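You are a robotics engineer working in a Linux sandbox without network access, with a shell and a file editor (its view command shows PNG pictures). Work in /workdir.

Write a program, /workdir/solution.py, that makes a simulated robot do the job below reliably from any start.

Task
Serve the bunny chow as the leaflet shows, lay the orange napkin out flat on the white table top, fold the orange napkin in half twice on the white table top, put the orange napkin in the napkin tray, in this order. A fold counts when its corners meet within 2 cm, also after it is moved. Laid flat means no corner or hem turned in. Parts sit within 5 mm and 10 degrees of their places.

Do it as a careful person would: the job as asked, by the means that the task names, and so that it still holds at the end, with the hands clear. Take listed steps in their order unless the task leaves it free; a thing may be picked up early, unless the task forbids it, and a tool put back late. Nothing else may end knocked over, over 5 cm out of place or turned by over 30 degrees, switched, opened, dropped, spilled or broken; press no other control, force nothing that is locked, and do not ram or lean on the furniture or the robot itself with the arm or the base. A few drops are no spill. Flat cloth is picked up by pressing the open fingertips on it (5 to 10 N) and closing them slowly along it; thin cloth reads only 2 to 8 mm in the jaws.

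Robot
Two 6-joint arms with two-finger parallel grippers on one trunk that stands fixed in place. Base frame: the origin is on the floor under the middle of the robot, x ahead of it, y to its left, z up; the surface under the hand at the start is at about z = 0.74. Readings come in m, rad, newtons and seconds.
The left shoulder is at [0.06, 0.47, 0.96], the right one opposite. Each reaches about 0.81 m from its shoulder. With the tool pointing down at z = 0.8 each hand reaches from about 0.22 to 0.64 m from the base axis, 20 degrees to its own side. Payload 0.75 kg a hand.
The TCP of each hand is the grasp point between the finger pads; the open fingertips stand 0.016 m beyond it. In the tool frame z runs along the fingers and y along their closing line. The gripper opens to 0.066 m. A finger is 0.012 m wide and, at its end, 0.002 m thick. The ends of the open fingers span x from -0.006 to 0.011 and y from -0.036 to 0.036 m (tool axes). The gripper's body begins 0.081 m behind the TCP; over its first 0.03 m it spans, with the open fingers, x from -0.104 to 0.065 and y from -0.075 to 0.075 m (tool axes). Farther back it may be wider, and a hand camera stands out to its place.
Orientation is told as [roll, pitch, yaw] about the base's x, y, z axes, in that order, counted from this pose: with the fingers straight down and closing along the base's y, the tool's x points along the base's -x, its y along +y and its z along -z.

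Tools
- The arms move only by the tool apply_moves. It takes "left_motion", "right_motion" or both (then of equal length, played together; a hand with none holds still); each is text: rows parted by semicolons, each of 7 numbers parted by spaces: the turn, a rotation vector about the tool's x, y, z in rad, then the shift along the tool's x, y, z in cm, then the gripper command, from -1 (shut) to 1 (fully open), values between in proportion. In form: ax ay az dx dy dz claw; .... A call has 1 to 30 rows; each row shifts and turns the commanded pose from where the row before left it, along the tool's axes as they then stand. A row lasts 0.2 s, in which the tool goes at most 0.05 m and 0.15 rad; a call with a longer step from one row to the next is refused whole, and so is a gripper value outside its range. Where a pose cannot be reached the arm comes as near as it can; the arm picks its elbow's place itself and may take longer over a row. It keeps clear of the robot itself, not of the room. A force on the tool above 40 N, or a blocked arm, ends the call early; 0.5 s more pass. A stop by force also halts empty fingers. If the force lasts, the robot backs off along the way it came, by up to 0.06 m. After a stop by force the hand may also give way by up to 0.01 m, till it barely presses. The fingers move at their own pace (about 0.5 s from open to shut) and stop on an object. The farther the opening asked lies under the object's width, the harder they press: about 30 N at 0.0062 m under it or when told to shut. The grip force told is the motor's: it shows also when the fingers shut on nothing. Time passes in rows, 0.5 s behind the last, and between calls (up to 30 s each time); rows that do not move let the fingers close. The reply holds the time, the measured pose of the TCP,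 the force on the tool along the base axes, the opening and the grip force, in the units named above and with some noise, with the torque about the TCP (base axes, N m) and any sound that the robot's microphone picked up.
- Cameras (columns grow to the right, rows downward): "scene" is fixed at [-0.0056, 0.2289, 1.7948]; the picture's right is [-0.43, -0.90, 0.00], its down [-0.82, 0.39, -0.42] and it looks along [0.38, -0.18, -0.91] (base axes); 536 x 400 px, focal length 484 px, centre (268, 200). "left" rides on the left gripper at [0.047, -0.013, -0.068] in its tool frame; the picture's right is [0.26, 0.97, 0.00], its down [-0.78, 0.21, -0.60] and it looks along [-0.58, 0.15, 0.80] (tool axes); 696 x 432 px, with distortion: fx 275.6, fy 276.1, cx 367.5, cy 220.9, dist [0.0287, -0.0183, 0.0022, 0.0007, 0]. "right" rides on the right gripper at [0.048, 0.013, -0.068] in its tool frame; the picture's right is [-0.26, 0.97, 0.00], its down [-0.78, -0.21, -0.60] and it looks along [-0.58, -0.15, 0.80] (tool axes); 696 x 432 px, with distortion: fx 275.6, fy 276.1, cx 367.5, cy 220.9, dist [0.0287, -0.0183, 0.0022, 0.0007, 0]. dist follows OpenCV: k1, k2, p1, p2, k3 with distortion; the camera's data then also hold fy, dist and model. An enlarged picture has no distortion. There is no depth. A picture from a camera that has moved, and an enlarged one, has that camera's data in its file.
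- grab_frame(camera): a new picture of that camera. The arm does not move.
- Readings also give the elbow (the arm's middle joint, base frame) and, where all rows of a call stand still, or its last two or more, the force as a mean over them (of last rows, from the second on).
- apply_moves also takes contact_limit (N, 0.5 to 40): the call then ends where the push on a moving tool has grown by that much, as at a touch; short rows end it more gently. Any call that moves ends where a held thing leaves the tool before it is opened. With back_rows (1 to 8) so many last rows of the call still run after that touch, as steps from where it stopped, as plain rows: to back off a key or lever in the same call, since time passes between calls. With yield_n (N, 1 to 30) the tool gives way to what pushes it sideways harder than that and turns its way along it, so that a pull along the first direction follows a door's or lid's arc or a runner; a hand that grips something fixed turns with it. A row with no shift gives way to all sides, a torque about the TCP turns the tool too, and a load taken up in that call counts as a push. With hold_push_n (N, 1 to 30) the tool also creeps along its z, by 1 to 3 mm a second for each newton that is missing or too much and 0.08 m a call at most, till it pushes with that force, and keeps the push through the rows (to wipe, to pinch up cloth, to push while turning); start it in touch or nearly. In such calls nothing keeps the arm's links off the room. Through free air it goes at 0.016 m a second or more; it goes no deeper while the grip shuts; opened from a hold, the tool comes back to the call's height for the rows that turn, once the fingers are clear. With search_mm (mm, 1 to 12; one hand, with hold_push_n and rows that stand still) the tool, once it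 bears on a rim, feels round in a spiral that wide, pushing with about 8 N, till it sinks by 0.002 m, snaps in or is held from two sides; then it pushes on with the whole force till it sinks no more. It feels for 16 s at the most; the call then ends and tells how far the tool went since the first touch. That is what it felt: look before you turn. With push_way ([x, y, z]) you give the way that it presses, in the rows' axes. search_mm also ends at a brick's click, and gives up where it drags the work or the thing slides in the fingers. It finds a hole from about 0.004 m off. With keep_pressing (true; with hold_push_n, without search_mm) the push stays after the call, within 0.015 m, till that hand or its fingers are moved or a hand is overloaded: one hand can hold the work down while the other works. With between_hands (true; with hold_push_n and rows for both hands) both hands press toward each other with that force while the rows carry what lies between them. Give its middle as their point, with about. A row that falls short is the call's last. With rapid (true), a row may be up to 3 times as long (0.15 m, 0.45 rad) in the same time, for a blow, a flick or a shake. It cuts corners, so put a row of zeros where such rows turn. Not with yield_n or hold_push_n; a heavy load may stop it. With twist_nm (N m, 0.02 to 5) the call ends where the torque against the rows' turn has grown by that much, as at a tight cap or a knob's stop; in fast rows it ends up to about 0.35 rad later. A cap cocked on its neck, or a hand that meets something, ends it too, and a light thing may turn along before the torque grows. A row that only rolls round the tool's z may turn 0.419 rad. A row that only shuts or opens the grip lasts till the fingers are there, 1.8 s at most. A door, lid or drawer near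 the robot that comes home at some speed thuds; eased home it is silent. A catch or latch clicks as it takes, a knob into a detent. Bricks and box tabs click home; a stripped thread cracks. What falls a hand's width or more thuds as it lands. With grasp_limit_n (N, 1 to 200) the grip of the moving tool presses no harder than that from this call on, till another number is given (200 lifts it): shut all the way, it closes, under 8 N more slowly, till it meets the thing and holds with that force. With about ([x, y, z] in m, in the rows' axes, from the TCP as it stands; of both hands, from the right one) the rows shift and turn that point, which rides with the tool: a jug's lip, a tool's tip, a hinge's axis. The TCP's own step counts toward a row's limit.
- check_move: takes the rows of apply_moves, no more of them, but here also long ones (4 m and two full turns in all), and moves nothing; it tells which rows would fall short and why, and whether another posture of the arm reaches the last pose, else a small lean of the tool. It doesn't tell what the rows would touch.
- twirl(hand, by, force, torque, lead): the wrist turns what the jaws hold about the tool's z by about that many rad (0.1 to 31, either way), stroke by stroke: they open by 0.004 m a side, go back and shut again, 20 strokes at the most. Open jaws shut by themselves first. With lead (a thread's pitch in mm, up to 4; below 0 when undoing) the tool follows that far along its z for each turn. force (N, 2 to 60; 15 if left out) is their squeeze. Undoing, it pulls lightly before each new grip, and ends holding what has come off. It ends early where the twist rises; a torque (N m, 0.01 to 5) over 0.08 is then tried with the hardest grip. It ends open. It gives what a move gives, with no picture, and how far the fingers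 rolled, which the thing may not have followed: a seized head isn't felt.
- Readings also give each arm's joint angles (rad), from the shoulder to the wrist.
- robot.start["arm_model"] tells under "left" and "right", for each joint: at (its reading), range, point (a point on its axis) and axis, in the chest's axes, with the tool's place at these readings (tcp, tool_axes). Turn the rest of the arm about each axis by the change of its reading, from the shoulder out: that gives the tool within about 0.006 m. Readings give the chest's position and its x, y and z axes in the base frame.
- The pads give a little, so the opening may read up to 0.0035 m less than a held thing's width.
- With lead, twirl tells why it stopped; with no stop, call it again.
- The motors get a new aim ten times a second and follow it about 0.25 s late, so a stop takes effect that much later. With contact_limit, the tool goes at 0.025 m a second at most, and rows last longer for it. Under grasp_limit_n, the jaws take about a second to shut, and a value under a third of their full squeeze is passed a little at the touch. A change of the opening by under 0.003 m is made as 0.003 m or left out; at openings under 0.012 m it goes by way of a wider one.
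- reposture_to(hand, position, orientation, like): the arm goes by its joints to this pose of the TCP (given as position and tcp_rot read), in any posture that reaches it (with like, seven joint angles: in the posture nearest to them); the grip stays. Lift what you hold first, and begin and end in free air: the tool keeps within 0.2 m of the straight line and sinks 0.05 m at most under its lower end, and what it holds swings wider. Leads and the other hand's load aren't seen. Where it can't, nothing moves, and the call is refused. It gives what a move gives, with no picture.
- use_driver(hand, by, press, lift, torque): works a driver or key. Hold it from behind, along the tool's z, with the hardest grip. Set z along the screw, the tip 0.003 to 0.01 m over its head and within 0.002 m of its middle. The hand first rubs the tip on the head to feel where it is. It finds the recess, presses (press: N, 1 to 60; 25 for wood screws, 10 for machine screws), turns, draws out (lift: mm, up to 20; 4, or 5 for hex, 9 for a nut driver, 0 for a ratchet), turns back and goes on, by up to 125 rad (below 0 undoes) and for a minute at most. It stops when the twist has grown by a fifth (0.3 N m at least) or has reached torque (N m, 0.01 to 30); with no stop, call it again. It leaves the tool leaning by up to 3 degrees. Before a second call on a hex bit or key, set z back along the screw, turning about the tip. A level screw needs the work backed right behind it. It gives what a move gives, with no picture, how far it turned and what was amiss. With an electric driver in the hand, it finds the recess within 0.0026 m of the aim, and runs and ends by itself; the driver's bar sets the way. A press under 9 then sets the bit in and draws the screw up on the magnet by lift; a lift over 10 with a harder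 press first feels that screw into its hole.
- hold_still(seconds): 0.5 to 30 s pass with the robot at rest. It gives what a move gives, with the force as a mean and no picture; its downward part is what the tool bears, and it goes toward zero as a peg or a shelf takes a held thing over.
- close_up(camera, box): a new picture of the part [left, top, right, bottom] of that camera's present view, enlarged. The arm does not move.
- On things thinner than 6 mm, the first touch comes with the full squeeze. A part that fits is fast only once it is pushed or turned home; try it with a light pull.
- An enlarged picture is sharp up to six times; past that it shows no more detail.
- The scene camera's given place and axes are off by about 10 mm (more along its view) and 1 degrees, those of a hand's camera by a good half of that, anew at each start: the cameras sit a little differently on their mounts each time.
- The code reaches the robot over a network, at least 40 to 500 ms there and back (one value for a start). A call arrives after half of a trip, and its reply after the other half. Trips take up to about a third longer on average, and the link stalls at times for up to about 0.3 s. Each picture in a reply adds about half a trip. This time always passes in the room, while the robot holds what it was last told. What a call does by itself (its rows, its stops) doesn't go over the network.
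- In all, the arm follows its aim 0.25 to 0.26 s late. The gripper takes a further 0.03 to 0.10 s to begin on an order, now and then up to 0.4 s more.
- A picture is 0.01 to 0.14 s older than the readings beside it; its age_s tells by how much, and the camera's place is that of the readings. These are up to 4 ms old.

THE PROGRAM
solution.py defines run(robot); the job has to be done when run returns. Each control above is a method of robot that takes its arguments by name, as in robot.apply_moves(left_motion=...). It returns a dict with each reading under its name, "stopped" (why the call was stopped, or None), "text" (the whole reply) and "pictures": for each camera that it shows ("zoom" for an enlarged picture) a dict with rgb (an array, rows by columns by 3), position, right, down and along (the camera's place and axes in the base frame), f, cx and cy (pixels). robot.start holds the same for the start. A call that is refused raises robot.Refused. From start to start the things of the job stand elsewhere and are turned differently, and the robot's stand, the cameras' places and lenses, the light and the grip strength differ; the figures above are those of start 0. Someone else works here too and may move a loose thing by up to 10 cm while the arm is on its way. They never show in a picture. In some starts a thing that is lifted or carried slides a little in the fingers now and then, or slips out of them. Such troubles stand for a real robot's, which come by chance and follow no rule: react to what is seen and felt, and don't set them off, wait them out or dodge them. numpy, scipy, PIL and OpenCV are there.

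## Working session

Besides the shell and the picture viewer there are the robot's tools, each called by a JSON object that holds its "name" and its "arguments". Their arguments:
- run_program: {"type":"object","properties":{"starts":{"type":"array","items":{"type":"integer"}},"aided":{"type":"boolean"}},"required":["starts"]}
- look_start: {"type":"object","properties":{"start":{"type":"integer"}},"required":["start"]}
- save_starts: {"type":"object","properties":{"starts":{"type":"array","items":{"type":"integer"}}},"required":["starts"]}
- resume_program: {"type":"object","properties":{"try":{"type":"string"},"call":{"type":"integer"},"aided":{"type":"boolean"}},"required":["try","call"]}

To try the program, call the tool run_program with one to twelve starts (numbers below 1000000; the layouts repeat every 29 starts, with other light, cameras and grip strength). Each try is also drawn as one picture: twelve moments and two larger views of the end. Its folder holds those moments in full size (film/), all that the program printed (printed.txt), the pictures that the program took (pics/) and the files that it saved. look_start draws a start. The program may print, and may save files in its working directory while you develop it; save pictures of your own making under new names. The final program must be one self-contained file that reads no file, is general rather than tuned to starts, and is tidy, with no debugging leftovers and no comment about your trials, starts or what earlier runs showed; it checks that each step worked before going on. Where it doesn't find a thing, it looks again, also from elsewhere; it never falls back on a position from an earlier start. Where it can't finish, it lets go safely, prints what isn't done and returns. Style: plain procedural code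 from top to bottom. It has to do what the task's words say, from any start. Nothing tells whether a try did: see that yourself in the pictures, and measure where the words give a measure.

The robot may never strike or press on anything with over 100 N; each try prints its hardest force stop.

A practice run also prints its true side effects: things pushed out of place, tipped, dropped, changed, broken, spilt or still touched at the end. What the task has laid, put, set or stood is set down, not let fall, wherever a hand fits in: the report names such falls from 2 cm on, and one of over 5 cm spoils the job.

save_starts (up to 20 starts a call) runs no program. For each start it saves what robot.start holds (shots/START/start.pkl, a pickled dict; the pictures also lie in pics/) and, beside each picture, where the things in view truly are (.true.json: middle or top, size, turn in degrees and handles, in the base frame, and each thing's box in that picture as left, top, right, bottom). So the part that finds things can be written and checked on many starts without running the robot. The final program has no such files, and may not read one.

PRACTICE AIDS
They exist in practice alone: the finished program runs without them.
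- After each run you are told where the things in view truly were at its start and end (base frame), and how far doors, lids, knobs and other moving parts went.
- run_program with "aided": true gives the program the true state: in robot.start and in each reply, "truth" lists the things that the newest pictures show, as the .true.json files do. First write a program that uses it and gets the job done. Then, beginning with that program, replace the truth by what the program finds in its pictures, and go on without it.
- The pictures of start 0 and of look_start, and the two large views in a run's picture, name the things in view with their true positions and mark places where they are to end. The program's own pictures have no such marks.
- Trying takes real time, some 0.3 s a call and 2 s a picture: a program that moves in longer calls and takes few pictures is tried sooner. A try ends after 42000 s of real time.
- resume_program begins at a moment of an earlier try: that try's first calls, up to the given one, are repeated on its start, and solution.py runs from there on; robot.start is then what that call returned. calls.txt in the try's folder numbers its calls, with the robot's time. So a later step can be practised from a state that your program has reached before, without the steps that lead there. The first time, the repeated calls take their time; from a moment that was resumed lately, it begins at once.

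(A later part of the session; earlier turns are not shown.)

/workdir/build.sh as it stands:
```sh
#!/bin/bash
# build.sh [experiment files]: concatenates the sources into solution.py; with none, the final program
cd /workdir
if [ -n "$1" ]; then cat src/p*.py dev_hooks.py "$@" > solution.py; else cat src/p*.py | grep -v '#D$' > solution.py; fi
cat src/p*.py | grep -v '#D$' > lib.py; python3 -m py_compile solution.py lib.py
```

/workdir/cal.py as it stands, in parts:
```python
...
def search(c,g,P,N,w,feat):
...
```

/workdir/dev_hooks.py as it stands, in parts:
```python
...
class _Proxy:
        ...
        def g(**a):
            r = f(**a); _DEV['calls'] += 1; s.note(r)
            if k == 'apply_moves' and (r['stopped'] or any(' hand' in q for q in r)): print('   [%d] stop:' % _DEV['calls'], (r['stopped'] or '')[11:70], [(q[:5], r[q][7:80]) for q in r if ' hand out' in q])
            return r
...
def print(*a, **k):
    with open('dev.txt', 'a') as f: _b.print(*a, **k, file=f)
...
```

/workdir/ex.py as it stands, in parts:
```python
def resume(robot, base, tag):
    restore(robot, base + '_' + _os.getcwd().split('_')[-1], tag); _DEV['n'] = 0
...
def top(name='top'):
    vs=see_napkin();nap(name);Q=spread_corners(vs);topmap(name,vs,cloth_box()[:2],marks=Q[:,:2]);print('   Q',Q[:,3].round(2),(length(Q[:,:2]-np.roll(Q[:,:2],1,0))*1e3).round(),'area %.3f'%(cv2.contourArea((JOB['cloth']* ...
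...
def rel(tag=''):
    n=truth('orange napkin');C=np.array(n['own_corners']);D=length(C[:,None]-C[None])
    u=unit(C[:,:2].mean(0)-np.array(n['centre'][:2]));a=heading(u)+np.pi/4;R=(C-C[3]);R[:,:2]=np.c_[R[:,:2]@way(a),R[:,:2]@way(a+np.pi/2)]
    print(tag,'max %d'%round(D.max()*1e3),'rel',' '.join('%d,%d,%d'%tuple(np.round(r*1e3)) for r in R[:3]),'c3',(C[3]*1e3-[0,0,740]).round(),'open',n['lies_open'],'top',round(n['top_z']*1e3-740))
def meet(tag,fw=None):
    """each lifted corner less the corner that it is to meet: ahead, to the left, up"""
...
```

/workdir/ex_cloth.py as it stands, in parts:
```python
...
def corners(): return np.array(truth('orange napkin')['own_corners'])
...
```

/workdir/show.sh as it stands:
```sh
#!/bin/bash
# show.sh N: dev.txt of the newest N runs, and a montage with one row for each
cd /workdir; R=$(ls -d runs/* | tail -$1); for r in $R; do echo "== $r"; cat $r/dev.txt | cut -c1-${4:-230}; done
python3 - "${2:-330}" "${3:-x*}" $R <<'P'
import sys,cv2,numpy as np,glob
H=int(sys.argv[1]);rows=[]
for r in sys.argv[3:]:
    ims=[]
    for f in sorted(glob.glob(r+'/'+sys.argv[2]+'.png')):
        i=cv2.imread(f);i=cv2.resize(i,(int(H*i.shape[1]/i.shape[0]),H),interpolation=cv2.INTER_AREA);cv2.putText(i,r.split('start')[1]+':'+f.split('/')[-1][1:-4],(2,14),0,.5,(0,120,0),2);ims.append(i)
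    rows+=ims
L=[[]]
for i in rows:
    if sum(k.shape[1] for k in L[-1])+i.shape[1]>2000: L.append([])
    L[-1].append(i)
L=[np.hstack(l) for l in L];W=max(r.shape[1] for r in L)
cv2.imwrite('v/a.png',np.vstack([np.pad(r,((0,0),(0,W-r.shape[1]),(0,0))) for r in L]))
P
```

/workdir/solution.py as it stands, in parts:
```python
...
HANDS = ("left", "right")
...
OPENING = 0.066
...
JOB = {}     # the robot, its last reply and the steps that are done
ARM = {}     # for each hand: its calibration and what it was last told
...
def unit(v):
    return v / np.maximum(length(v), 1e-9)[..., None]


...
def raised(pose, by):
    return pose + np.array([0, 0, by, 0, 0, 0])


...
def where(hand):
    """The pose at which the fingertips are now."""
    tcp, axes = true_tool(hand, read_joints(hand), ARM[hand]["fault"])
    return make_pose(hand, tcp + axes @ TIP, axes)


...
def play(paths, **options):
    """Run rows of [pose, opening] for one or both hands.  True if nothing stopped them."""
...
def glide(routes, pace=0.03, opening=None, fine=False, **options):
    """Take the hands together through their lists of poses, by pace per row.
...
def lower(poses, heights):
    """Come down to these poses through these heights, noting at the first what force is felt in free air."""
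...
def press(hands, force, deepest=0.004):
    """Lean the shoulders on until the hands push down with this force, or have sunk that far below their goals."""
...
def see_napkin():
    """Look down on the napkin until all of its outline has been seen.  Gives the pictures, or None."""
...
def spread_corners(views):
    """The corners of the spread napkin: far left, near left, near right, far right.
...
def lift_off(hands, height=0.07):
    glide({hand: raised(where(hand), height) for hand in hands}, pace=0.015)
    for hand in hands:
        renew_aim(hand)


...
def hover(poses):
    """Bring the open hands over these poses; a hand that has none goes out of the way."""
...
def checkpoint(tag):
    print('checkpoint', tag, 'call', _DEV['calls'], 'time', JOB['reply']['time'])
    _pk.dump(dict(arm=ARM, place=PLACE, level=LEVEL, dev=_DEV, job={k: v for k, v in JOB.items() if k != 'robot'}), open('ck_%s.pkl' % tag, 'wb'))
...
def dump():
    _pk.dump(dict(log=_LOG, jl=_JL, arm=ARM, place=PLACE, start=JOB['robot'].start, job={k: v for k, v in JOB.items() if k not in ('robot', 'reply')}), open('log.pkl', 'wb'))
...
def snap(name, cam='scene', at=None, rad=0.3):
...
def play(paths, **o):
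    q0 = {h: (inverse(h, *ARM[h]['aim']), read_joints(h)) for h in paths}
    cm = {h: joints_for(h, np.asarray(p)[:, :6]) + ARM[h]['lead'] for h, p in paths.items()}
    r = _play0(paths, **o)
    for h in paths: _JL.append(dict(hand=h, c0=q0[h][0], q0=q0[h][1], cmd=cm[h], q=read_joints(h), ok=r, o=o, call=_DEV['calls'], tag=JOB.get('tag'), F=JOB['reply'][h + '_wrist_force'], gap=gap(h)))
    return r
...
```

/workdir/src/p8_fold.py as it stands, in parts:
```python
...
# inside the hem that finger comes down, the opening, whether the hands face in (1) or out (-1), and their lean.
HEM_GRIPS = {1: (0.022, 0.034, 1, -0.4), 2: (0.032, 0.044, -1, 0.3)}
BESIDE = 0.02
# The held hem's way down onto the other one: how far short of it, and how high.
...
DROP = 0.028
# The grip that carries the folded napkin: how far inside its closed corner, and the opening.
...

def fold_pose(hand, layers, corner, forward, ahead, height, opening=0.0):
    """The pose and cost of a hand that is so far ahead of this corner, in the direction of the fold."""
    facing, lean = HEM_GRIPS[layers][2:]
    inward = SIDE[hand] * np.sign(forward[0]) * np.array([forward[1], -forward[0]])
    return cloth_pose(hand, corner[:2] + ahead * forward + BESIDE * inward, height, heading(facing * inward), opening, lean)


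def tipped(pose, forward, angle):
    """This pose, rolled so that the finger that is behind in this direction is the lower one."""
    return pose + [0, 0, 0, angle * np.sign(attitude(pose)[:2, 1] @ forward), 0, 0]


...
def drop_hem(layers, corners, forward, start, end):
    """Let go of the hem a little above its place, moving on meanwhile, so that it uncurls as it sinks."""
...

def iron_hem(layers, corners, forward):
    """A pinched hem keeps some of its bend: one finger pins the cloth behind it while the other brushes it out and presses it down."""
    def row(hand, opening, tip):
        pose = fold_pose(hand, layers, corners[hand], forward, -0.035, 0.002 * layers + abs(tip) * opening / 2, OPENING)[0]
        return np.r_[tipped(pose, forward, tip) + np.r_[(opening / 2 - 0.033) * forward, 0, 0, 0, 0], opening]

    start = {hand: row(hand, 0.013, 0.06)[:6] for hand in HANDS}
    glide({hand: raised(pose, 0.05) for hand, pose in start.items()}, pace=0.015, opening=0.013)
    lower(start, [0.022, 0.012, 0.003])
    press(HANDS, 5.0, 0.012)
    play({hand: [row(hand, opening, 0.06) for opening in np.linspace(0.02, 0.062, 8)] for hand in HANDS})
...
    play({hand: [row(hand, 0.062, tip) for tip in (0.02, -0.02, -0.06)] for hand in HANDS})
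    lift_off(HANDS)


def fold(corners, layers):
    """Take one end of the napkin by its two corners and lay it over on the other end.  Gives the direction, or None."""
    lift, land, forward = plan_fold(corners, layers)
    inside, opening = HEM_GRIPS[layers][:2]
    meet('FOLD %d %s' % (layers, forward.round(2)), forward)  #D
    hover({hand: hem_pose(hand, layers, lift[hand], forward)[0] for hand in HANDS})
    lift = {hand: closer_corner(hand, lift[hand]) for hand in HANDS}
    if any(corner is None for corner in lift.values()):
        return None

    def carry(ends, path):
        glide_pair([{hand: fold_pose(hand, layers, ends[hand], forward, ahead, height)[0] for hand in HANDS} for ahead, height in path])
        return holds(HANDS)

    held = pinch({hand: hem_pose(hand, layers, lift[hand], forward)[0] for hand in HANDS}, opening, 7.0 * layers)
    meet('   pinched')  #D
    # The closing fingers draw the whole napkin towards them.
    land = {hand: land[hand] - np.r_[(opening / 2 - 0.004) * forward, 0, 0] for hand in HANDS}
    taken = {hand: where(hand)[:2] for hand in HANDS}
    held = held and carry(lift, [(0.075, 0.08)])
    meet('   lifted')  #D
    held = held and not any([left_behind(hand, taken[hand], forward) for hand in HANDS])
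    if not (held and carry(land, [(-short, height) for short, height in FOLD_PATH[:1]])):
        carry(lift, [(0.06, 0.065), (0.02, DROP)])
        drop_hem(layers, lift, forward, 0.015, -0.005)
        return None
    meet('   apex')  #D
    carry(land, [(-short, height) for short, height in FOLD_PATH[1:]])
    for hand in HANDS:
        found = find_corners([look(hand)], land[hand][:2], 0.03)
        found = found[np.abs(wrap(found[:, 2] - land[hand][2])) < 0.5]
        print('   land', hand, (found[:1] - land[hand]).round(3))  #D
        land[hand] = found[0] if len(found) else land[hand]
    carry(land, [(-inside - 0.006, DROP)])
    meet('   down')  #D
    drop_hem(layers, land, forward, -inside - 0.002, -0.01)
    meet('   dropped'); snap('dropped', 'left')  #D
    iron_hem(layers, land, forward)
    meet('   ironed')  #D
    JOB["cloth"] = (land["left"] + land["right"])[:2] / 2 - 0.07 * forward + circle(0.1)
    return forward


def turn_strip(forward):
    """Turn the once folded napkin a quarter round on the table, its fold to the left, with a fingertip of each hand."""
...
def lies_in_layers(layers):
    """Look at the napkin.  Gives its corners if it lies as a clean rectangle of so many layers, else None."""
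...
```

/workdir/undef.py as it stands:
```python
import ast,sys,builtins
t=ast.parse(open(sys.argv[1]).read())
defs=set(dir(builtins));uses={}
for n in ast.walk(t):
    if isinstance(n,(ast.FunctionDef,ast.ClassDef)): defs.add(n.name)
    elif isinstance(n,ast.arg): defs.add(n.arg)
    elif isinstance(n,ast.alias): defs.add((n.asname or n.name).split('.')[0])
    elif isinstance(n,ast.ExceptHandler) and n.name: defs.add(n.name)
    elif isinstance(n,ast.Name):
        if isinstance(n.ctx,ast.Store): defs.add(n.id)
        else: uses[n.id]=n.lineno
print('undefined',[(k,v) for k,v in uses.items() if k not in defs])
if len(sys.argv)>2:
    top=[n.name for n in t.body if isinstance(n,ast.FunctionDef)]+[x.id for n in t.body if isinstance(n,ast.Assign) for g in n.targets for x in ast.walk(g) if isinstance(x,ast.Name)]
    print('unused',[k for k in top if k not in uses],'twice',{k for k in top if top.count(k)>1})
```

```bash
cd /workdir && ./show.sh 1 400
```

```text
== runs/100_start0
LAY share 0.932 slack 10 [0.   0.93 0.87 0.41] 319,192,1 303,-101,1 589,-110,1 607,179,1 open 0.97 top 11 d01,12,23,30,02,13 [293, 286, 290, 288, 405, 413]
   pull left 2.8 0.009
   pull right 2.4 0.009
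LAY share 0.924 slack 13 [0.42 0.92 0.88 0.48] 318,189,1 305,-104,1 591,-107,1 610,182,1 open 0.97 top 10 d01,12,23,30,02,13 [293, 286, 290, 292, 403, 418]
   pull left 2.4 0.01
   pull right 3.7 0.01
LAY share 0.939 slack 7 [0.4  0.96 0.92 0.44] 317,194,1 302,-100,1 591,-110,1 610,180,1 open 0.98 top 7 d01,12,23,30,02,13 [294, 289, 291, 293, 409, 416]
checkpoint flat call 407 time 664.8
   fold costs [np.float64(0.4), np.float64(202.9)]
FOLD 1 [ 1.   -0.03] 317,194,1 302,-100,1 591,-110,1 610,180,1 open 0.98 top 7 d01,12,23,30,02,13 [294, 289, 291, 293, 409, 416]
   corner left [0.    0.    0.    0.038]
   corner right [ 0.004 -0.002  0.     0.083]
   touch [(array([-0.2,  1.3,  1.4]), 7.2), (array([-0.4, -0.1,  2.8]), 9.0)]   [422] stop: row 5 (right hand): the held thing left the tool; the comma []
 gap [0.0, 0.0022]
   pinched 0>3: -274,16,-1 1>2: -250,23,-1 open 0.92 top 15
   lifted 0>3: -274,16,-1 1>2: -250,23,-1 open 0.92 top 15
   [427] stop: row 4 (left hand): the held thing left the tool; the comman []
L1 share 0.917 [0.44 0.6  0.55 0.45] [-29. -10. -10.  -5.] 307,184,1 294,-104,3 562,-127,1 598,159,1 open 0.95 top 14 d01,12,23,30,02,13 [288, 269, 288, 292, 402, 402]
   fold costs [np.float64(0.2), np.float64(3.6)]
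FOLD 1 [ 1.   -0.08] 307,184,1 294,-104,3 562,-127,1 598,159,1 open 0.95 top 14 d01,12,23,30,02,13 [288, 269, 288, 292, 402, 402]
   corner left [0.    0.002 0.    0.063]
   corner right [0.002 0.    0.    0.215]
   touch [(array([0.9, 0.3, 3.3]), 7.8), (array([1.9, 1.6, 2.5]), 7.7)] gap [0.0044, 0.0015]
   pinched 0>3: -276,-17,-1 1>2: -261,4,13 open 0.93 top 15
   [462] stop: row 4 (left hand): the held thing left the tool; the comman []
   lifted 0>3: -263,-40,10 1>2: -236,-4,36 open 0.89 top 37
L1 share 0.922 [0.69 0.   0.75 0.48] [-26. -16. -16.  -8.] 311,146,11 282,-120,3 567,-125,1 577,164,1 open 0.96 top 13 d01,12,23,30,02,13 [268, 285, 289, 267, 373, 409]
   fold costs [np.float64(0.3), np.float64(4.8)]
FOLD 1 [1.   0.01] 311,146,11 282,-120,3 567,-125,1 577,164,1 open 0.96 top 13 d01,12,23,30,02,13 [268, 285, 289, 267, 373, 409]
   no corner left 0.9771929 []
   corner right [ 0.002  0.     0.    -0.26 ]
   touch [(array([ 1. , -0.2,  1.6]), 6.6), (array([0.5, 1.8, 2. ]), 7.2)]   [492] stop: row 3 (left hand): the held thing left the tool; the comman []
 gap [0.0024, 0.0018]
   pinched 0>3: -238,-19,9 1>2: -261,13,15 open 0.86 top 23
   lifted 0>3: -179,-18,76 1>2: -201,7,81 open 0.66 top 90
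   behind left 0.0 0.32
   behind right 0.0 0.22
   apex 0>3: -135,-16,135 1>2: -147,6,143 open 0.49 top 149
   land left [[-0.012  0.004  0.08   0.025]]
   land right [[0.002 0.004 0.08  0.352]]
   down 0>3: -35,-14,37 1>2: -31,9,39 open 0.44 top 52
   dropped 0>3: -20,-24,15 1>2: -41,17,15 open 0.46 top 24
   brushed 0>3: 7,-19,-3 1>2: 34,17,12 open 0.5 top 17
   ironed 0>3: 2,-20,0 1>2: 34,17,12 open 0.51 top 15
L2 share 0.495 [0.   0.9  0.76 0.5 ] [  4.  10. -52.   0.] 551,148,1 575,-108,13 541,-125,1 549,168,1 open 0.51 top 15 d01,12,23,30,02,13 [257, 40, 293, 20, 273, 277]
```

View /workdir/v/a.png

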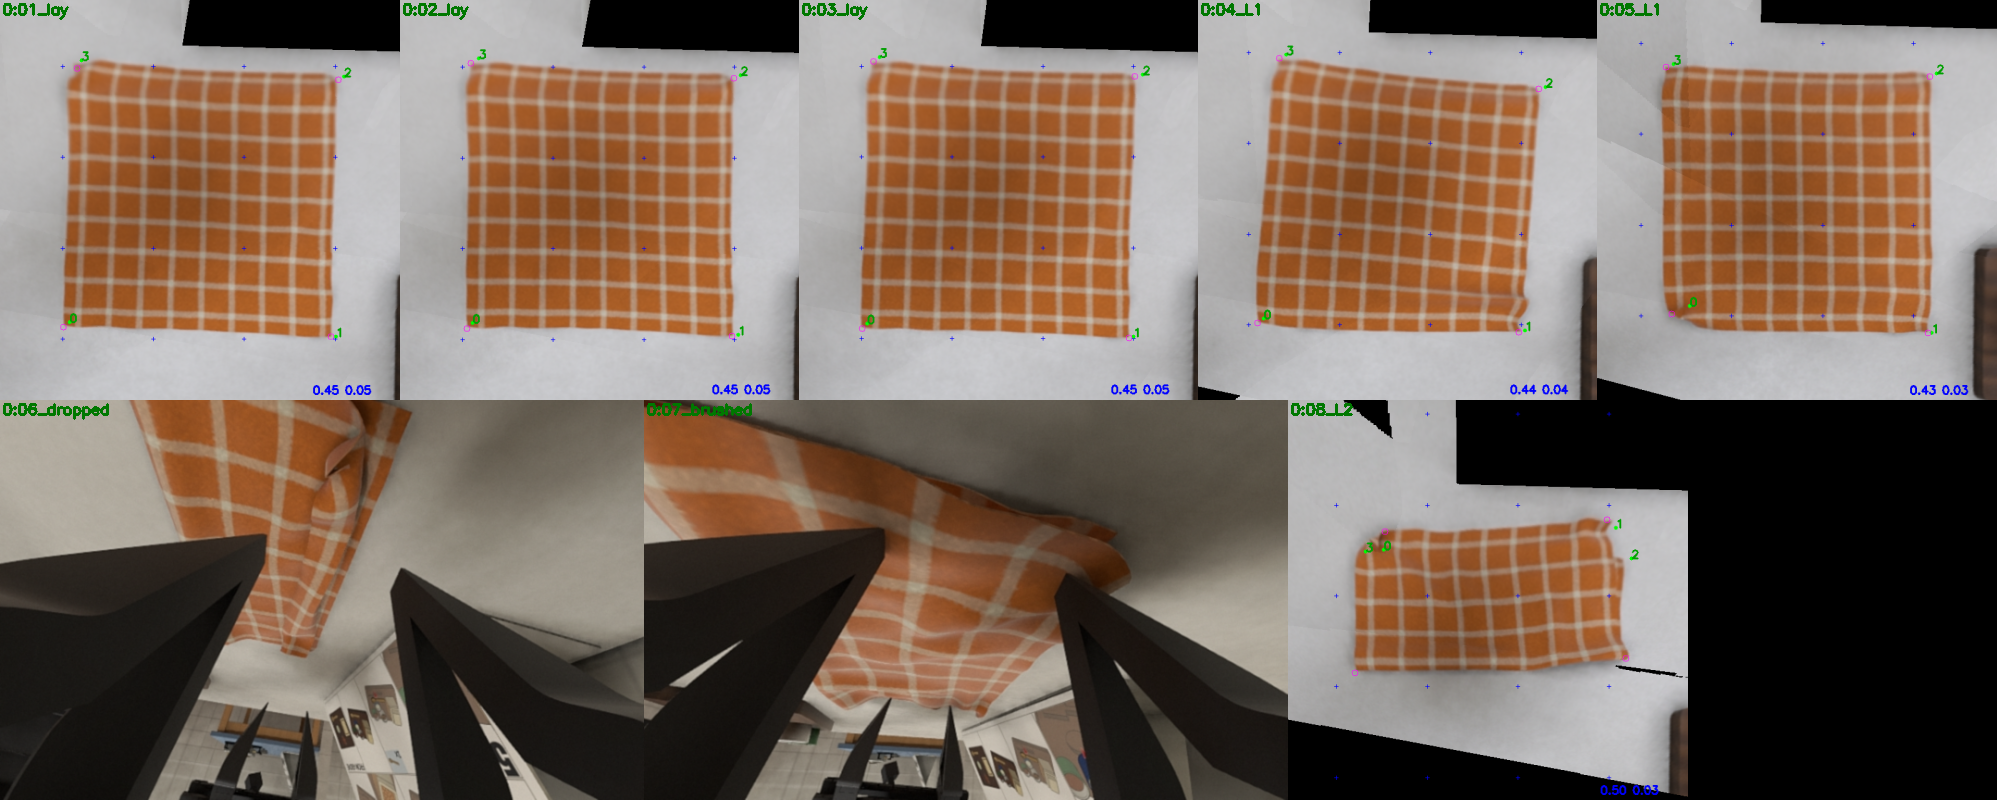

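```bash
cd /workdir && python3 - <<'E'
import glob,re
for f in sorted(glob.glob('runs/*/dev.txt')):
    L=open(f).read().split('\n');out=[];var=''
    for i,l in enumerate(L):
        if 'VARIANT' in l: var=l[:50]
        if 'fold costs' in l:
            blk=L[i+1:i+16];e=[k for k,x in enumerate(blk) if 'fold costs' in x];blk=blk[:e[0]] if e else blk
            t=' '.join(blk);g=re.search(r'gap \[([^\]]*)\]',t);op=re.search(r'pinched.*?open ([\d.]+)',t)
            to=re.search(r'touch (.*?\)\])',t)
            out.append('   %s | gap %s | open %s | stops %d | apex %d | %s'%(var,g and g.group(1),op and op.group(1),t.count('stop:'),'apex' in t,to and re.sub(r'array|[()\[\]]| +','',to.group(1))))
    if out: print(f[5:-8]);print('\n'.join(out))
E
```

```text
068_start8
    | gap 0.0015, 0.0019 | open 0.92 | stops 1 | apex 1 | 0.8,-0.5,3.4,7.6,0.4,0.9,2.,7.5
    | gap 0.0022, 0.0031 | open 0.46 | stops 0 | apex 1 | -0.6,-0.6,4.,11.4,0.3,-1.3,1.5,9.3
071_start2
    | gap 0.0017, 0.0017 | open 0.88 | stops 1 | apex 1 | 0.9,-1.,3.6,6.0,0.9,2.4,2.3,6.0
071_start4
    | gap 0.0018, 0.0013 | open 0.91 | stops 1 | apex 0 | 2.4,-1.9,4.1,8.0,2.5,1.8,2.7,8.7
    | gap 0.0053, 0.0014 | open 0.89 | stops 0 | apex 1 | 2.,-1.4,4.3,7.9,1.4,-0.3,2.7,6.8
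    | gap 0.0031, 0.0023 | open 0.46 | stops 1 | apex 1 | 0.6,-0.8,3.6,8.2,0.,-0.7,1.7,7.9
071_start6
    | gap 0.0019, 0.0017 | open 0.87 | stops 1 | apex 1 | 1.2,-0.7,3.2,7.8,1.2,1.3,4.2,6.7
071_start9
    | gap 0.0, 0.0072 | open 0.93 | stops 10 | apex 0 | -1.5,-0.,10.5,0.3,1.2,0.4,2.1,9.1
    | gap 0.0, 0.0024 | open 0.96 | stops 11 | apex 0 | 1.1,-3.7,27.7,-0.6,-0.4,-1.1,2.3,7.7
    | gap 0.0, 0.0016 | open 0.94 | stops 10 | apex 0 | 2.3,-4.4,11.4,0.9,0.,-2.3,9.6,-0.3
078_start8
   VARIANT classical 0.024 0.036 8.0 | gap 0.0047, 0.0015 | open 0.48 | stops 0 | apex 1 | -0.4,-0.6,3.8,7.7,-0.,0.4,1.7,7.7
079_start8
   VARIANT classical 0.032 0.044 16.0 | gap 0.0025, 0.0065 | open 0.47 | stops 0 | apex 1 | 0.7,-0.,4.,16.1,-0.8,-2.6,1.5,17.7
080_start8
   VARIANT classical 0.046 0.058 12.0 | gap 0.0031, 0.0028 | open 0.46 | stops 1 | apex 1 | 1.4,-3.,4.5,13.5,-0.2,-2.9,1.9,12.3
100_start0
    | gap 0.0, 0.0022 | open 0.92 | stops 2 | apex 0 | -0.2,1.3,1.4,7.2,-0.4,-0.1,2.8,9.0
    | gap 0.0044, 0.0015 | open 0.93 | stops 1 | apex 0 | 0.9,0.3,3.3,7.8,1.9,1.6,2.5,7.7
    | gap 0.0024, 0.0018 | open 0.86 | stops 1 | apex 1 | 1.,-0.2,1.6,6.6,0.5,1.8,2.,7.2
```

```bash
cd /workdir && sed -n '/^4\(1[6-9]\|2[0-8]\)/p' runs/100_start0/calls.txt | cut -c1-420; head -3 runs/100_start0/calls.txt | cut -c1-300
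```

```text
416 684.8 s apply_moves
417 685.9 s apply_moves
418 686.9 s apply_moves
419 688.0 s apply_moves
420 689.2 s apply_moves
421 690.3 s apply_moves
422 693.0 s apply_moves
423 698.8 s apply_moves
424 699.7 s apply_moves
425 700.6 s apply_moves
426 701.6 s apply_moves
427 703.9 s apply_moves
428 706.3 s apply_moves
1 0.9 s reposture_to
2 1.9 s reposture_to
3 4.4 s apply_moves
```

```bash
cd /workdir && for r in 068_start8 071_start2 071_start4 071_start6 078_start8 079_start8 080_start8; do echo == $r; grep -E "pinched|lifted|apex|late|down|dropped|^L[124] |VARIANT|land " runs/$r/dev.txt | grep -v "pressed" | sed 's/d01,12,23,30,02,13//' | cut -c1-170 | tail -24; done
```

```text
== 068_start8
   pinched 303,152,2 300,-120,12 557,-150,1 579,145,2 open 0.92 top 15  [272, 259, 296, 276, 395, 385]
   lifted 365,153,68 366,-129,75 564,-149,1 578,144,3 open 0.74 top 78  [282, 212, 293, 223, 368, 353]
   apex 440,149,143 423,-133,143 570,-149,1 576,143,2 open 0.53 top 146  [283, 205, 292, 196, 355, 346]
   late 523,144,58 505,-137,63 571,-149,1 574,142,2 open 0.5 top 67  [282, 91, 291, 76, 302, 294]
   land left [[-0.008 -0.01   0.16   0.243]]
   land right [[ 0.008 -0.006  0.16   0.163]]
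   down 540,133,25 541,-142,31 575,-150,1 574,141,2 open 0.49 top 42  [275, 46, 291, 42, 286, 286]
   dropped 573,139,4 574,-146,11 578,-150,1 573,141,1 open 0.5 top 14  [285, 11, 291, 4, 289, 287]
   pinched 554,-65,4 293,-68,22 292,-77,1 556,-64,1 open 0.46 top 23  [262, 23, 264, 4, 262, 264]
   lifted 554,-65,4 345,-70,81 343,-75,56 556,-64,1 open 0.38 top 84  [223, 26, 220, 4, 218, 226]
   apex 554,-65,4 413,-65,152 412,-70,126 556,-64,1 open 0.27 top 155  [204, 26, 191, 4, 187, 208]
   late 554,-65,4 494,-61,68 492,-65,43 556,-64,1 open 0.26 top 73  [88, 25, 77, 4, 73, 91]
   land left [[ 0.004 -0.002 -0.08  -0.099]]
   land right [[0.002 0.    0.    0.075]]
   down 557,-65,3 514,-62,40 517,-65,14 559,-64,1 open 0.26 top 45  [57, 26, 44, 3, 41, 60]
   dropped 557,-65,1 557,-62,9 543,-62,25 559,-64,1 open 0.26 top 25  [9, 21, 29, 2, 28, 8]
   pinched 342,123,2 344,125,7 336,149,20 342,121,1 open 0.23 top 27  [6, 28, 34, 2, 32, 7]
== 071_start2
   pinched 300,164,9 300,-113,4 549,-121,3 556,169,2 open 0.88 top 16  [277, 249, 290, 256, 378, 381]
   lifted 362,166,75 358,-115,71 549,-121,3 556,169,2 open 0.69 top 79  [281, 203, 290, 207, 350, 353]
   apex 432,161,148 415,-116,140 545,-119,3 560,169,1 open 0.47 top 152  [278, 189, 288, 195, 335, 349]
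   late 513,160,63 499,-117,61 545,-119,3 560,169,1 open 0.45 top 67  [277, 74, 288, 78, 287, 299]
   land left [[-0.014  0.     0.08  -0.095]]
   land right [[-0.014  0.002  0.16   0.429]]
   down 526,160,31 512,-116,29 545,-119,3 563,169,2 open 0.45 top 36  [276, 42, 289, 48, 281, 291]
   dropped 521,153,21 502,-112,9 547,-118,3 563,170,2 open 0.46 top 26  [266, 46, 288, 49, 273, 289]
L2 share 0.434 [0.71 0.9  0.76 0.66] [-19. -13.  -2.  -1.] 538,165,9 526,-117,11 539,-122,3 564,169,3 open 0.46 top 20  [282, 16, 292, 27, 287, 289]
== 071_start4
   pinched 300,170,9 295,-105,1 575,-103,2 562,185,1 open 0.91 top 15  [275, 280, 288, 263, 388, 394]
   lifted 360,171,76 359,-111,67 575,-103,1 565,183,1 open 0.73 top 77  [282, 226, 286, 219, 356, 365]
L1 share 0.922 [0.83 0.69 0.91 0.69] [-14. -12. -12.  -4.] 286,184,10 280,-94,1 574,-104,3 570,183,1 open 0.95 top 10  [278, 294, 287, 284, 407, 401]
   pinched 288,187,12 288,-92,7 543,-116,1 559,175,1 open 0.89 top 18  [279, 256, 291, 271, 396, 380]
   lifted 346,186,78 343,-97,65 543,-116,1 560,174,1 open 0.72 top 79  [283, 211, 290, 228, 369, 353]
   apex 411,182,149 417,-99,141 542,-114,1 564,173,1 open 0.49 top 151  [281, 188, 288, 213, 356, 339]
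   late 494,176,64 500,-101,55 542,-114,1 564,173,1 open 0.49 top 64  [277, 70, 288, 94, 301, 287]
   land left [[ 0.004 -0.008  0.08  -0.016]]
   land right [[-0.022 -0.006 -0.16  -0.001]]
   down 526,168,32 507,-108,27 542,-114,1 564,173,1 open 0.5 top 32  [277, 44, 288, 49, 284, 288]
   dropped 561,166,17 532,-113,18 542,-116,2 566,171,1 open 0.5 top 21  [281, 19, 288, 17, 283, 287]
L2 share 0.490 [0.62 0.9  0.88 0.77] [-0. -0.  1.  1.] 565,171,3 535,-116,15 541,-118,1 567,171,3 open 0.5 top 15  [289, 15, 290, 2, 290, 289]
L2 share 0.480 [0.83 0.72 0.88 0.68] [-4. -1. -9.  1.] 574,-59,3 289,-74,15 289,-80,1 575,-60,3 open 0.5 top 15  [286, 15, 287, 1, 286, 287]
   pinched 556,-58,4 298,-73,29 297,-76,15 558,-59,3 open 0.46 top 29  [260, 14, 262, 2, 260, 262]
   lifted 561,-58,3 357,-70,93 355,-75,77 563,-59,3 open 0.37 top 93  [223, 17, 221, 2, 220, 225]
   apex 559,-59,4 420,-67,167 418,-71,150 561,-59,3 open 0.27 top 167  [214, 18, 205, 2, 203, 216]
   late 559,-59,4 501,-60,85 500,-64,68 560,-60,3 open 0.26 top 86  [100, 17, 89, 2, 87, 101]
   land left [[ 0.008  0.002  0.    -0.161]]
   land right [[0.002 0.004 0.    0.168]]
   down 559,-59,3 523,-56,57 524,-60,39 560,-60,3 open 0.23 top 58  [65, 18, 51, 1, 50, 66]
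   dropped 560,-59,2 581,-58,4 562,-60,13 561,-60,1 open 0.26 top 22  [21, 21, 12, 2, 11, 20]
L4 share 0.250 [0.5  0.83 0.56 0.34] [-11.   3.   5.  10.] 559,-59,2 581,-59,2 567,-64,9 560,-61,1 open 0.27 top 18  [22, 16, 11, 2, 12, 21]
L4 share 0.250 [0.79 0.73 0.61 0.6 ] [-9.  2.  8.  9.] 472,17,2 487,2,2 474,8,10 471,16,1 open 0.27 top 17  [21, 16, 12, 2, 12, 21]
   pinched 447,25,2 460,8,3 433,25,8 447,23,1 open 0.24 top 30  [21, 32, 16, 2, 15, 20]
== 071_start6
   pinched 363,187,12 345,-83,1 583,-120,1 620,161,2 open 0.87 top 16  [271, 241, 283, 259, 378, 368]
   lifted 424,180,78 404,-94,64 583,-120,1 620,161,3 open 0.69 top 79  [275, 192, 283, 211, 348, 340]
   apex 481,165,154 471,-93,143 582,-119,1 620,161,3 open 0.5 top 155  [258, 182, 283, 205, 338, 326]
   late 564,157,68 555,-101,58 582,-119,1 620,161,4 open 0.47 top 70  [258, 66, 283, 85, 285, 275]
   land left [[-0.002  0.002  0.4    0.516]]
   land right [[-0.03  -0.006 -0.24   0.345]]
   down 587,156,30 552,-111,20 583,-119,2 624,158,4 open 0.47 top 31  [269, 37, 280, 45, 276, 279]
   dropped 586,156,33 552,-100,21 583,-119,2 624,159,7 open 0.47 top 33  [259, 41, 281, 46, 277, 269]
L2 share 0.462 [0.33 0.67 0.76 0.43] [ -7.   9. -32.   3.] 636,149,11 601,-113,10 584,-122,1 628,166,2 open 0.49 top 21  [264, 21, 291, 21, 276, 280]
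== 078_start8
VARIANT classical 0.024 0.036 8.0
   pinched 551,-73,3 284,-77,11 282,-75,0 554,-71,1 open 0.48 top 18  [267, 11, 272, 4, 269, 270]
   lifted 550,-73,3 351,-83,66 270,-27,3 554,-71,1 open 0.43 top 73  [209, 117, 287, 5, 284, 213]
   apex 550,-73,3 421,-77,137 377,61,27 554,-71,1 open 0.32 top 144  [186, 182, 222, 5, 220, 190]
   late 550,-73,3 499,-73,55 406,53,13 554,-71,1 open 0.27 top 62  [73, 162, 193, 5, 192, 77]
   land left [[ 0.004 -0.008 -0.08   0.069]]
   land right [[-0.008 -0.01  -0.16  -0.084]]
   down 550,-73,3 520,-80,26 415,50,12 554,-71,1 open 0.27 top 39  [38, 168, 185, 5, 183, 43]
   dropped 550,-73,1 544,-86,1 415,48,12 554,-71,1 open 0.27 top 37  [14, 186, 183, 4, 182, 18]
L4 share 0.248 [0.71 0.45 0.83 0.36] [-12.  -9.  -1.  17.] 549,-74,1 542,-90,1 424,48,12 553,-72,1 open 0.27 top 37  [17, 182, 177, 4, 175, 21]
== 079_start8
VARIANT classical 0.032 0.044 16.0
   pinched 555,-55,4 296,-67,23 291,-71,7 558,-54,1 open 0.47 top 23  [260, 17, 268, 4, 265, 263]
   lifted 556,-54,4 348,-69,81 346,-71,65 558,-54,1 open 0.38 top 81  [222, 16, 222, 4, 219, 225]
   apex 556,-54,4 414,-65,150 412,-67,135 558,-54,1 open 0.28 top 150  [204, 15, 199, 4, 195, 208]
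   late 556,-54,4 495,-61,67 493,-61,52 558,-54,1 open 0.27 top 67  [88, 15, 83, 4, 80, 92]
   land left [[-0.002  0.006  0.08  -0.429]]
   land right [[0.004 0.01  0.08  0.204]]
   down 556,-54,3 516,-53,37 517,-53,24 558,-54,1 open 0.27 top 38  [53, 13, 47, 3, 44, 55]
   dropped 556,-54,2 553,-57,5 540,-63,6 558,-54,1 open 0.27 top 30  [5, 14, 21, 2, 19, 7]
L4 share 0.252 [0.64 0.62 0.85 0.  ] [-8. -5.  3.  4.] 552,-55,2 549,-60,3 540,-66,10 554,-55,1 open 0.27 top 15  [6, 13, 20, 2, 18, 7]
== 080_start8
VARIANT classical 0.046 0.058 12.0
   pinched 545,-73,4 296,-72,12 296,-70,7 547,-73,1 open 0.46 top 26  [249, 5, 251, 4, 249, 251]
   lifted 545,-73,4 347,-69,76 347,-67,72 547,-73,1 open 0.36 top 93  [211, 4, 212, 4, 209, 214]
   apex 547,-73,4 406,-66,147 406,-63,143 549,-73,1 open 0.27 top 165  [201, 5, 202, 4, 198, 204]
   late 547,-73,4 489,-60,66 489,-57,62 549,-73,1 open 0.24 top 84  [86, 5, 87, 4, 84, 89]
   land left [[ 0.004 -0.008 -0.08   0.063]]
   land right [[ 0.    -0.008 -0.08  -0.255]]
   down 547,-73,3 494,-67,34 494,-65,30 549,-73,1 open 0.24 top 52  [62, 4, 63, 3, 60, 64]
   dropped 547,-74,3 558,-64,19 551,-60,31 549,-74,1 open 0.25 top 31  [22, 14, 33, 3, 32, 22]
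L4 share 0.249 [0.79 0.79 0.75 0.48] [-2. -1.  3.  6.] 546,-73,3 562,-64,15 556,-64,24 547,-73,1 open 0.26 top 24  [22, 11, 26, 2, 25, 22]
```

```bash
cd /workdir && python3 - <<'E'
p='src/p8_fold.py';s=open(p).read()
s=s.replace("HEM_GRIPS = {1: (0.022, 0.034, 1, -0.4), 2: (0.032, 0.044, -1, 0.3)}","HEM_GRIPS = {1: (0.045, 0.055, 1, -0.4), 2: (0.045, 0.055, -1, 0.3)}")
s=s.replace("FOLD_PATH = ((0.138, 0.139), (0.09, 0.105), (0.055, 0.06))\nDROP = 0.028","FOLD_PATH = ((0.14, 0.116), (0.103, 0.082), (0.077, 0.048))\nDROP = 0.022")
a=s.index('def iron_hem');b=s.index('def fold(')
s=s[:a]+'''def iron_hem(layers, corners, forward, behind):
    """A pinched hem keeps some of its bend: one finger pins the cloth so far behind it while the other brushes it out."""
    def row(hand, opening, tip):
        pose = fold_pose(hand, layers, corners[hand], forward, 0.03 - behind, 0.002 * layers + abs(tip) * opening / 2, OPENING)[0]
        return np.r_[tipped(pose, forward, tip) + np.r_[(opening / 2 - 0.03) * forward, 0, 0, 0, 0], opening]

    start = {hand: row(hand, 0.013, 0.06)[:6] for hand in HANDS}
    glide({hand: raised(pose, 0.05) for hand, pose in start.items()}, pace=0.015, opening=0.013)
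    lower(start, [0.022, 0.012, 0.003])
    press(HANDS, 5.0, 0.012)
    play({hand: [row(hand, opening, 0.06) for opening in np.linspace(0.02, 0.064, 8)] for hand in HANDS})
    meet('   brushed'); snap('brushed', 'left')  #D
    if behind < OPENING:
        play({hand: [row(hand, 0.064, tip) for tip in (0.02, -0.02, -0.06)] for hand in HANDS})
    lift_off(HANDS)


'''+s[b:]
s=s.replace("opening, 7.0 * layers)","opening, 4.0 + 4 * layers)")
s=s.replace("    meet('   pinched')  #D\n","    meet('   pinched'); snap('pinched', 'left')  #D\n")
s=s.replace("carry(lift, [(0.075, 0.08)])","carry(lift, [(0.085, 0.07)])")
s=s.replace("carry(land, [(-inside - 0.006, DROP)])","carry(land, [(-0.055, DROP)])")
s=s.replace("    meet('   down')  #D\n","    meet('   down'); snap('down', 'left')  #D\n")
s=s.replace("drop_hem(layers, land, forward, -inside - 0.002, -0.01)","drop_hem(layers, land, forward, -0.051, -0.03)")
s=s.replace("    iron_hem(layers, land, forward)\n","    iron_hem(layers, land, forward, 0.088)\n    iron_hem(layers, land, forward, 0.064)\n")
open(p,'w').write(s)
E
cat > e35.py <<'E'
def run(robot):
    resume(robot,'100','flat')
    try:
        f=fold(JOB['Q'],1);lies_in_layers(2);JOB['fw']=f;checkpoint('f1')
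    finally: dump()
E
./build.sh ex.py e35.py && python3 undef.py solution.py
```

```text
undefined []
```

{"name": "resume_program", "arguments": {"try": "100_start0", "call": 407, "aided": true}}

```text
start 0: the program ran to its end; ended at 760 s after 65 calls; force stops 0; side effects: none; picture: runs/101_start0/film.png
truly, at the start (base frame, m): serving board middle [0.292, -0.208, 0.748], turned -93.0 degrees; curry-filled loaf middle [0.448, -0.098, 0.77], turned 59.0 degrees; bread plug middle [0.383, 0.008, 0.752], turned -14.0 degrees; sambal spoon middle [0.485, -0.198, 0.746], turned -155.0 degrees; carrot sambal dish middle [0.55, -0.083, 0.756], turned 143.0 degrees; chutney dish middle [0.382, -0.402, 0.756], turned -6.0 degrees; raita dish middle [0.277, -0.375, 0.756], turned -136.0 degrees; orange napkin middle [0.471, 0.186, 0.759], its own corners [[0.447, 0.205, 0.741], [0.422, 0.133, 0.749], [0.506, 0.051, 0.741], [0.531, 0.258, 0.743]], 28% lying open; tray top [0.389, 0.428, 0.745], turned -78.0 degrees; napkin tray middle [0.389, 0.428, 0.754], turned -78.0 degrees; leaflet middle [0.715, -0.168, 0.873], turned -92.0 degrees
truly, at the end (base frame, m): serving board middle [0.287, -0.284, 0.748], turned -92.0 degrees; curry-filled loaf middle [0.289, -0.221, 0.779], turned -92.0 degrees; bread plug middle [0.289, -0.223, 0.812], turned 88.0 degrees; sambal spoon middle [0.229, -0.323, 0.755], turned -92.0 degrees; carrot sambal dish middle [0.337, -0.298, 0.765], turned 169.0 degrees; chutney dish middle [0.334, -0.362, 0.765], turned -106.0 degrees; raita dish middle [0.282, -0.329, 0.765], turned 134.0 degrees; orange napkin middle [0.488, 0.023, 0.742], its own corners [[0.557, 0.162, 0.755], [0.535, -0.124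, 0.743], [0.54, -0.13, 0.741], [0.583, 0.156, 0.741]], 51% lying open; white table top top [0.506, 0.04, 0.74], turned -90.0 degrees; tray top [0.389, 0.428, 0.745], turned -78.0 degrees; leaflet middle [0.715, -0.168, 0.873], turned -92.0 degrees
```

```bash
cd /workdir && ./show.sh 1 400
```

```text
== runs/101_start0
   fold costs [np.float64(0.3), np.float64(120.3)]
FOLD 1 [ 1.   -0.03] 317,194,1 302,-100,1 591,-110,1 610,180,1 open 0.98 top 7 d01,12,23,30,02,13 [294, 289, 291, 293, 409, 416]
   corner left [ 0.     0.002  0.    -0.011]
   corner right [ 0.004 -0.002  0.     0.079]
   touch [(array([-0.7, -0. ,  3. ]), 7.6), (array([0.1, 0.6, 3. ]), 8.8)] gap [0.0033, 0.0029]
   pinched 0>3: -261,16,2 1>2: -236,20,3 open 0.89 top 21
   lifted 0>3: -203,27,59 1>2: -176,18,52 open 0.69 top 72
   behind left 0.0 0.14
   behind right 0.0 0.01
   apex 0>3: -155,20,112 1>2: -138,23,101 open 0.55 top 125
   land left [[ 0.004 -0.016  0.08   0.472]]
   land right [[-0.01  -0.02  -0.16   0.291]]
   down 0>3: -62,10,18 1>2: -59,9,19 open 0.51 top 35
   dropped 0>3: -39,6,17 1>2: -7,5,6 open 0.51 top 18
   brushed 0>3: -24,4,9 1>2: -6,5,3 open 0.5 top 15
   brushed 0>3: -27,5,11 1>2: -6,5,3 open 0.5 top 15
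   ironed 0>3: -26,5,14 1>2: -5,6,2 open 0.51 top 15
L2 share 0.477 [0.46 0.87 0.89 0.68] [-4. -3. -9.  0.] 557,162,15 535,-124,3 540,-130,1 583,156,1 open 0.51 top 15 d01,12,23,30,02,13 [287, 8, 289, 30, 293, 284]
checkpoint f1 call 472 time 759.2
```

View /workdir/v/a.png

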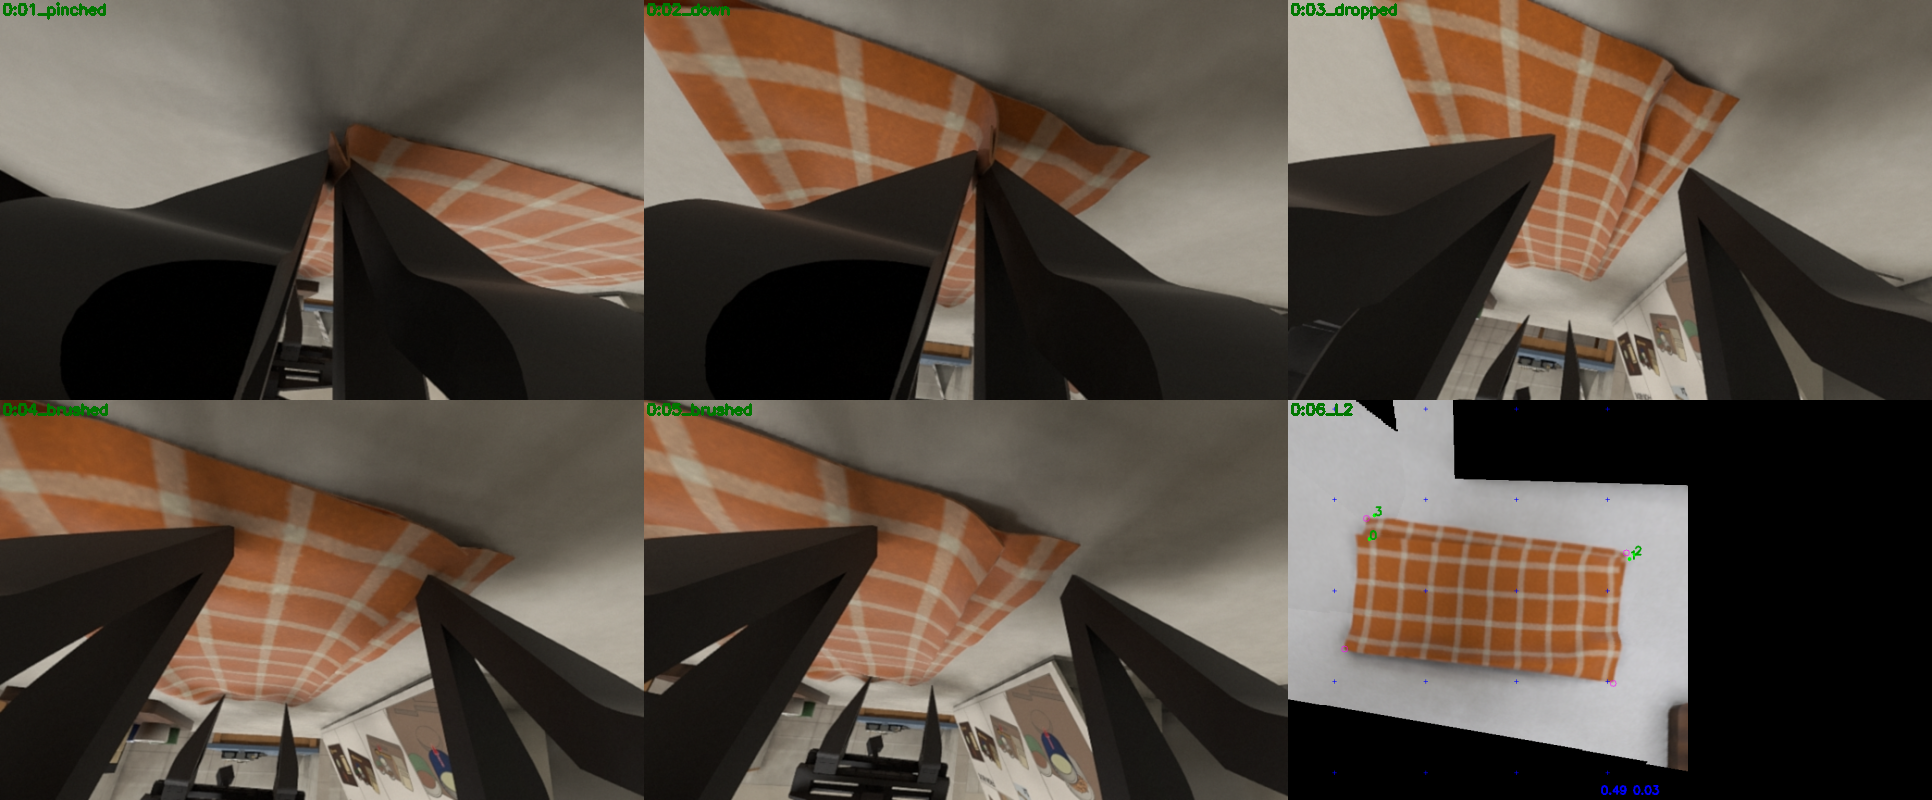

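```bash
cd /workdir && python3 - <<'E'
p='src/p8_fold.py';s=open(p).read()
a=s.index('def iron_hem');b=s.index('def fold(')
s=s[:a]+'''def iron(layers, corners, forward, behind):
    """Cloth keeps some of each bend.  One finger pins it, so far behind these corners, while the other brushes it out and presses it down."""
    def row(hand, opening, tip):
        pose = fold_pose(hand, layers, corners[hand], forward, 0.03 - behind, 0.002 * layers + abs(tip) * opening / 2, OPENING, 0.013)[0]
        return np.r_[tipped(pose, forward, tip) + np.r_[(opening / 2 - 0.03) * forward, 0, 0, 0, 0], opening]

    start = {hand: row(hand, 0.013, 0.06)[:6] for hand in HANDS}
    glide({hand: raised(pose, 0.05) for hand, pose in start.items()}, pace=0.015, opening=0.013)
    lower(start, [0.028, 0.012, 0.003])
    press(HANDS, 5.0, 0.012)
    meet('   pinned')  #D
    play({hand: [row(hand, opening, 0.06) for opening in np.linspace(0.02, 0.064, 8)] for hand in HANDS})
    meet('   brushed'); snap('brushed', 'left'); print('      drift', [((where(h) - ARM[h]['goal'])[:3] * 1e3).round() for h in HANDS])  #D
    play({hand: [row(hand, 0.064, tip) for tip in (0.02, -0.02, -0.06)] for hand in HANDS})
    meet('   pressed')  #D
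    lift_off(HANDS)
    meet('   ironed')  #D


def smooth_fold(layers, corners, forward):
    """Iron the upper half of the napkin from the crease to the hem."""
    near, far = dict(zip(HANDS, corners[[1, 2]])), dict(zip(HANDS, corners[[0, 3]]))
    crease, hem = (near, far) if forward[0] > 0 else (far, near)
    forward = unit(sum(hem[hand][:2] - crease[hand][:2] for hand in HANDS))
    hover({hand: fold_pose(hand, layers, crease[hand], forward, 0.02, 0.0, OPENING)[0] for hand in HANDS})
    iron(layers, crease, forward, -0.014)
    iron(layers, hem, forward, 0.08)


'''+s[b:]
s=s.replace("def fold_pose(hand, layers, corner, forward, ahead, height, opening=0.0):","def fold_pose(hand, layers, corner, forward, ahead, height, opening=0.0, beside=0.02):").replace("BESIDE * inward","beside * inward").replace("BESIDE = 0.02\n","")
s=s.replace("    iron_hem(layers, land, forward, 0.088)\n    iron_hem(layers, land, forward, 0.064)\n    meet('   ironed')  #D\n","")
open(p,'w').write(s)
E
cat > e35.py <<'E'
def run(robot):
    resume(robot,'101','f1')
    try:
        f=JOB['fw'];smooth_fold(1,spread_corners(see_napkin()),f);lies_in_layers(2);checkpoint('f1')
        turn_strip(f);Q=lies_in_layers(2);JOB['Q']=Q;checkpoint('turned')
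        f=fold(Q,2);JOB['fw']=f;vs,Q=top('drop2');JOB['Q']=Q;checkpoint('drop2');smooth_fold(2,Q,f);lies_in_layers(4);rel('F2');checkpoint('f2')
    finally: dump()
E
./build.sh ex.py e35.py && python3 undef.py solution.py
```

```text
undefined []
```

{"name": "resume_program", "arguments": {"try": "101_start0", "call": 472, "aided": true}}

```text
start 0: the program ran to its end; ended at 999 s after 137 calls; force stops 0; side effects: none; picture: runs/102_start0/film.png
truly, at the start (base frame, m): serving board middle [0.292, -0.208, 0.748], turned -93.0 degrees; curry-filled loaf middle [0.448, -0.098, 0.77], turned 59.0 degrees; bread plug middle [0.383, 0.008, 0.752], turned -14.0 degrees; sambal spoon middle [0.485, -0.198, 0.746], turned -155.0 degrees; carrot sambal dish middle [0.55, -0.083, 0.756], turned 143.0 degrees; chutney dish middle [0.382, -0.402, 0.756], turned -6.0 degrees; raita dish middle [0.277, -0.375, 0.756], turned -136.0 degrees; orange napkin middle [0.471, 0.186, 0.759], its own corners [[0.447, 0.205, 0.741], [0.422, 0.133, 0.749], [0.506, 0.051, 0.741], [0.531, 0.258, 0.743]], 28% lying open; tray top [0.389, 0.428, 0.745], turned -78.0 degrees; napkin tray middle [0.389, 0.428, 0.754], turned -78.0 degrees; leaflet middle [0.715, -0.168, 0.873], turned -92.0 degrees
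truly, at the end (base frame, m): serving board middle [0.287, -0.284, 0.748], turned -92.0 degrees; curry-filled loaf middle [0.289, -0.221, 0.779], turned -92.0 degrees; bread plug middle [0.289, -0.223, 0.812], turned 88.0 degrees; sambal spoon middle [0.229, -0.323, 0.755], turned -92.0 degrees; carrot sambal dish middle [0.337, -0.298, 0.765], turned 169.0 degrees; chutney dish middle [0.334, -0.362, 0.765], turned -106.0 degrees; raita dish middle [0.282, -0.329, 0.765], turned 134.0 degrees; orange napkin middle [0.458, -0.005, 0.743], its own corners [[0.543, -0.065, 0.745], [0.531, -0.055, 0.745], [0.521, -0.061, 0.75], [0.539, -0.077, 0.741]], 28% lying open; white table top top [0.506, 0.04, 0.74], turned -90.0 degrees; leaflet middle [0.715, -0.168, 0.873], turned -92.0 degrees
```

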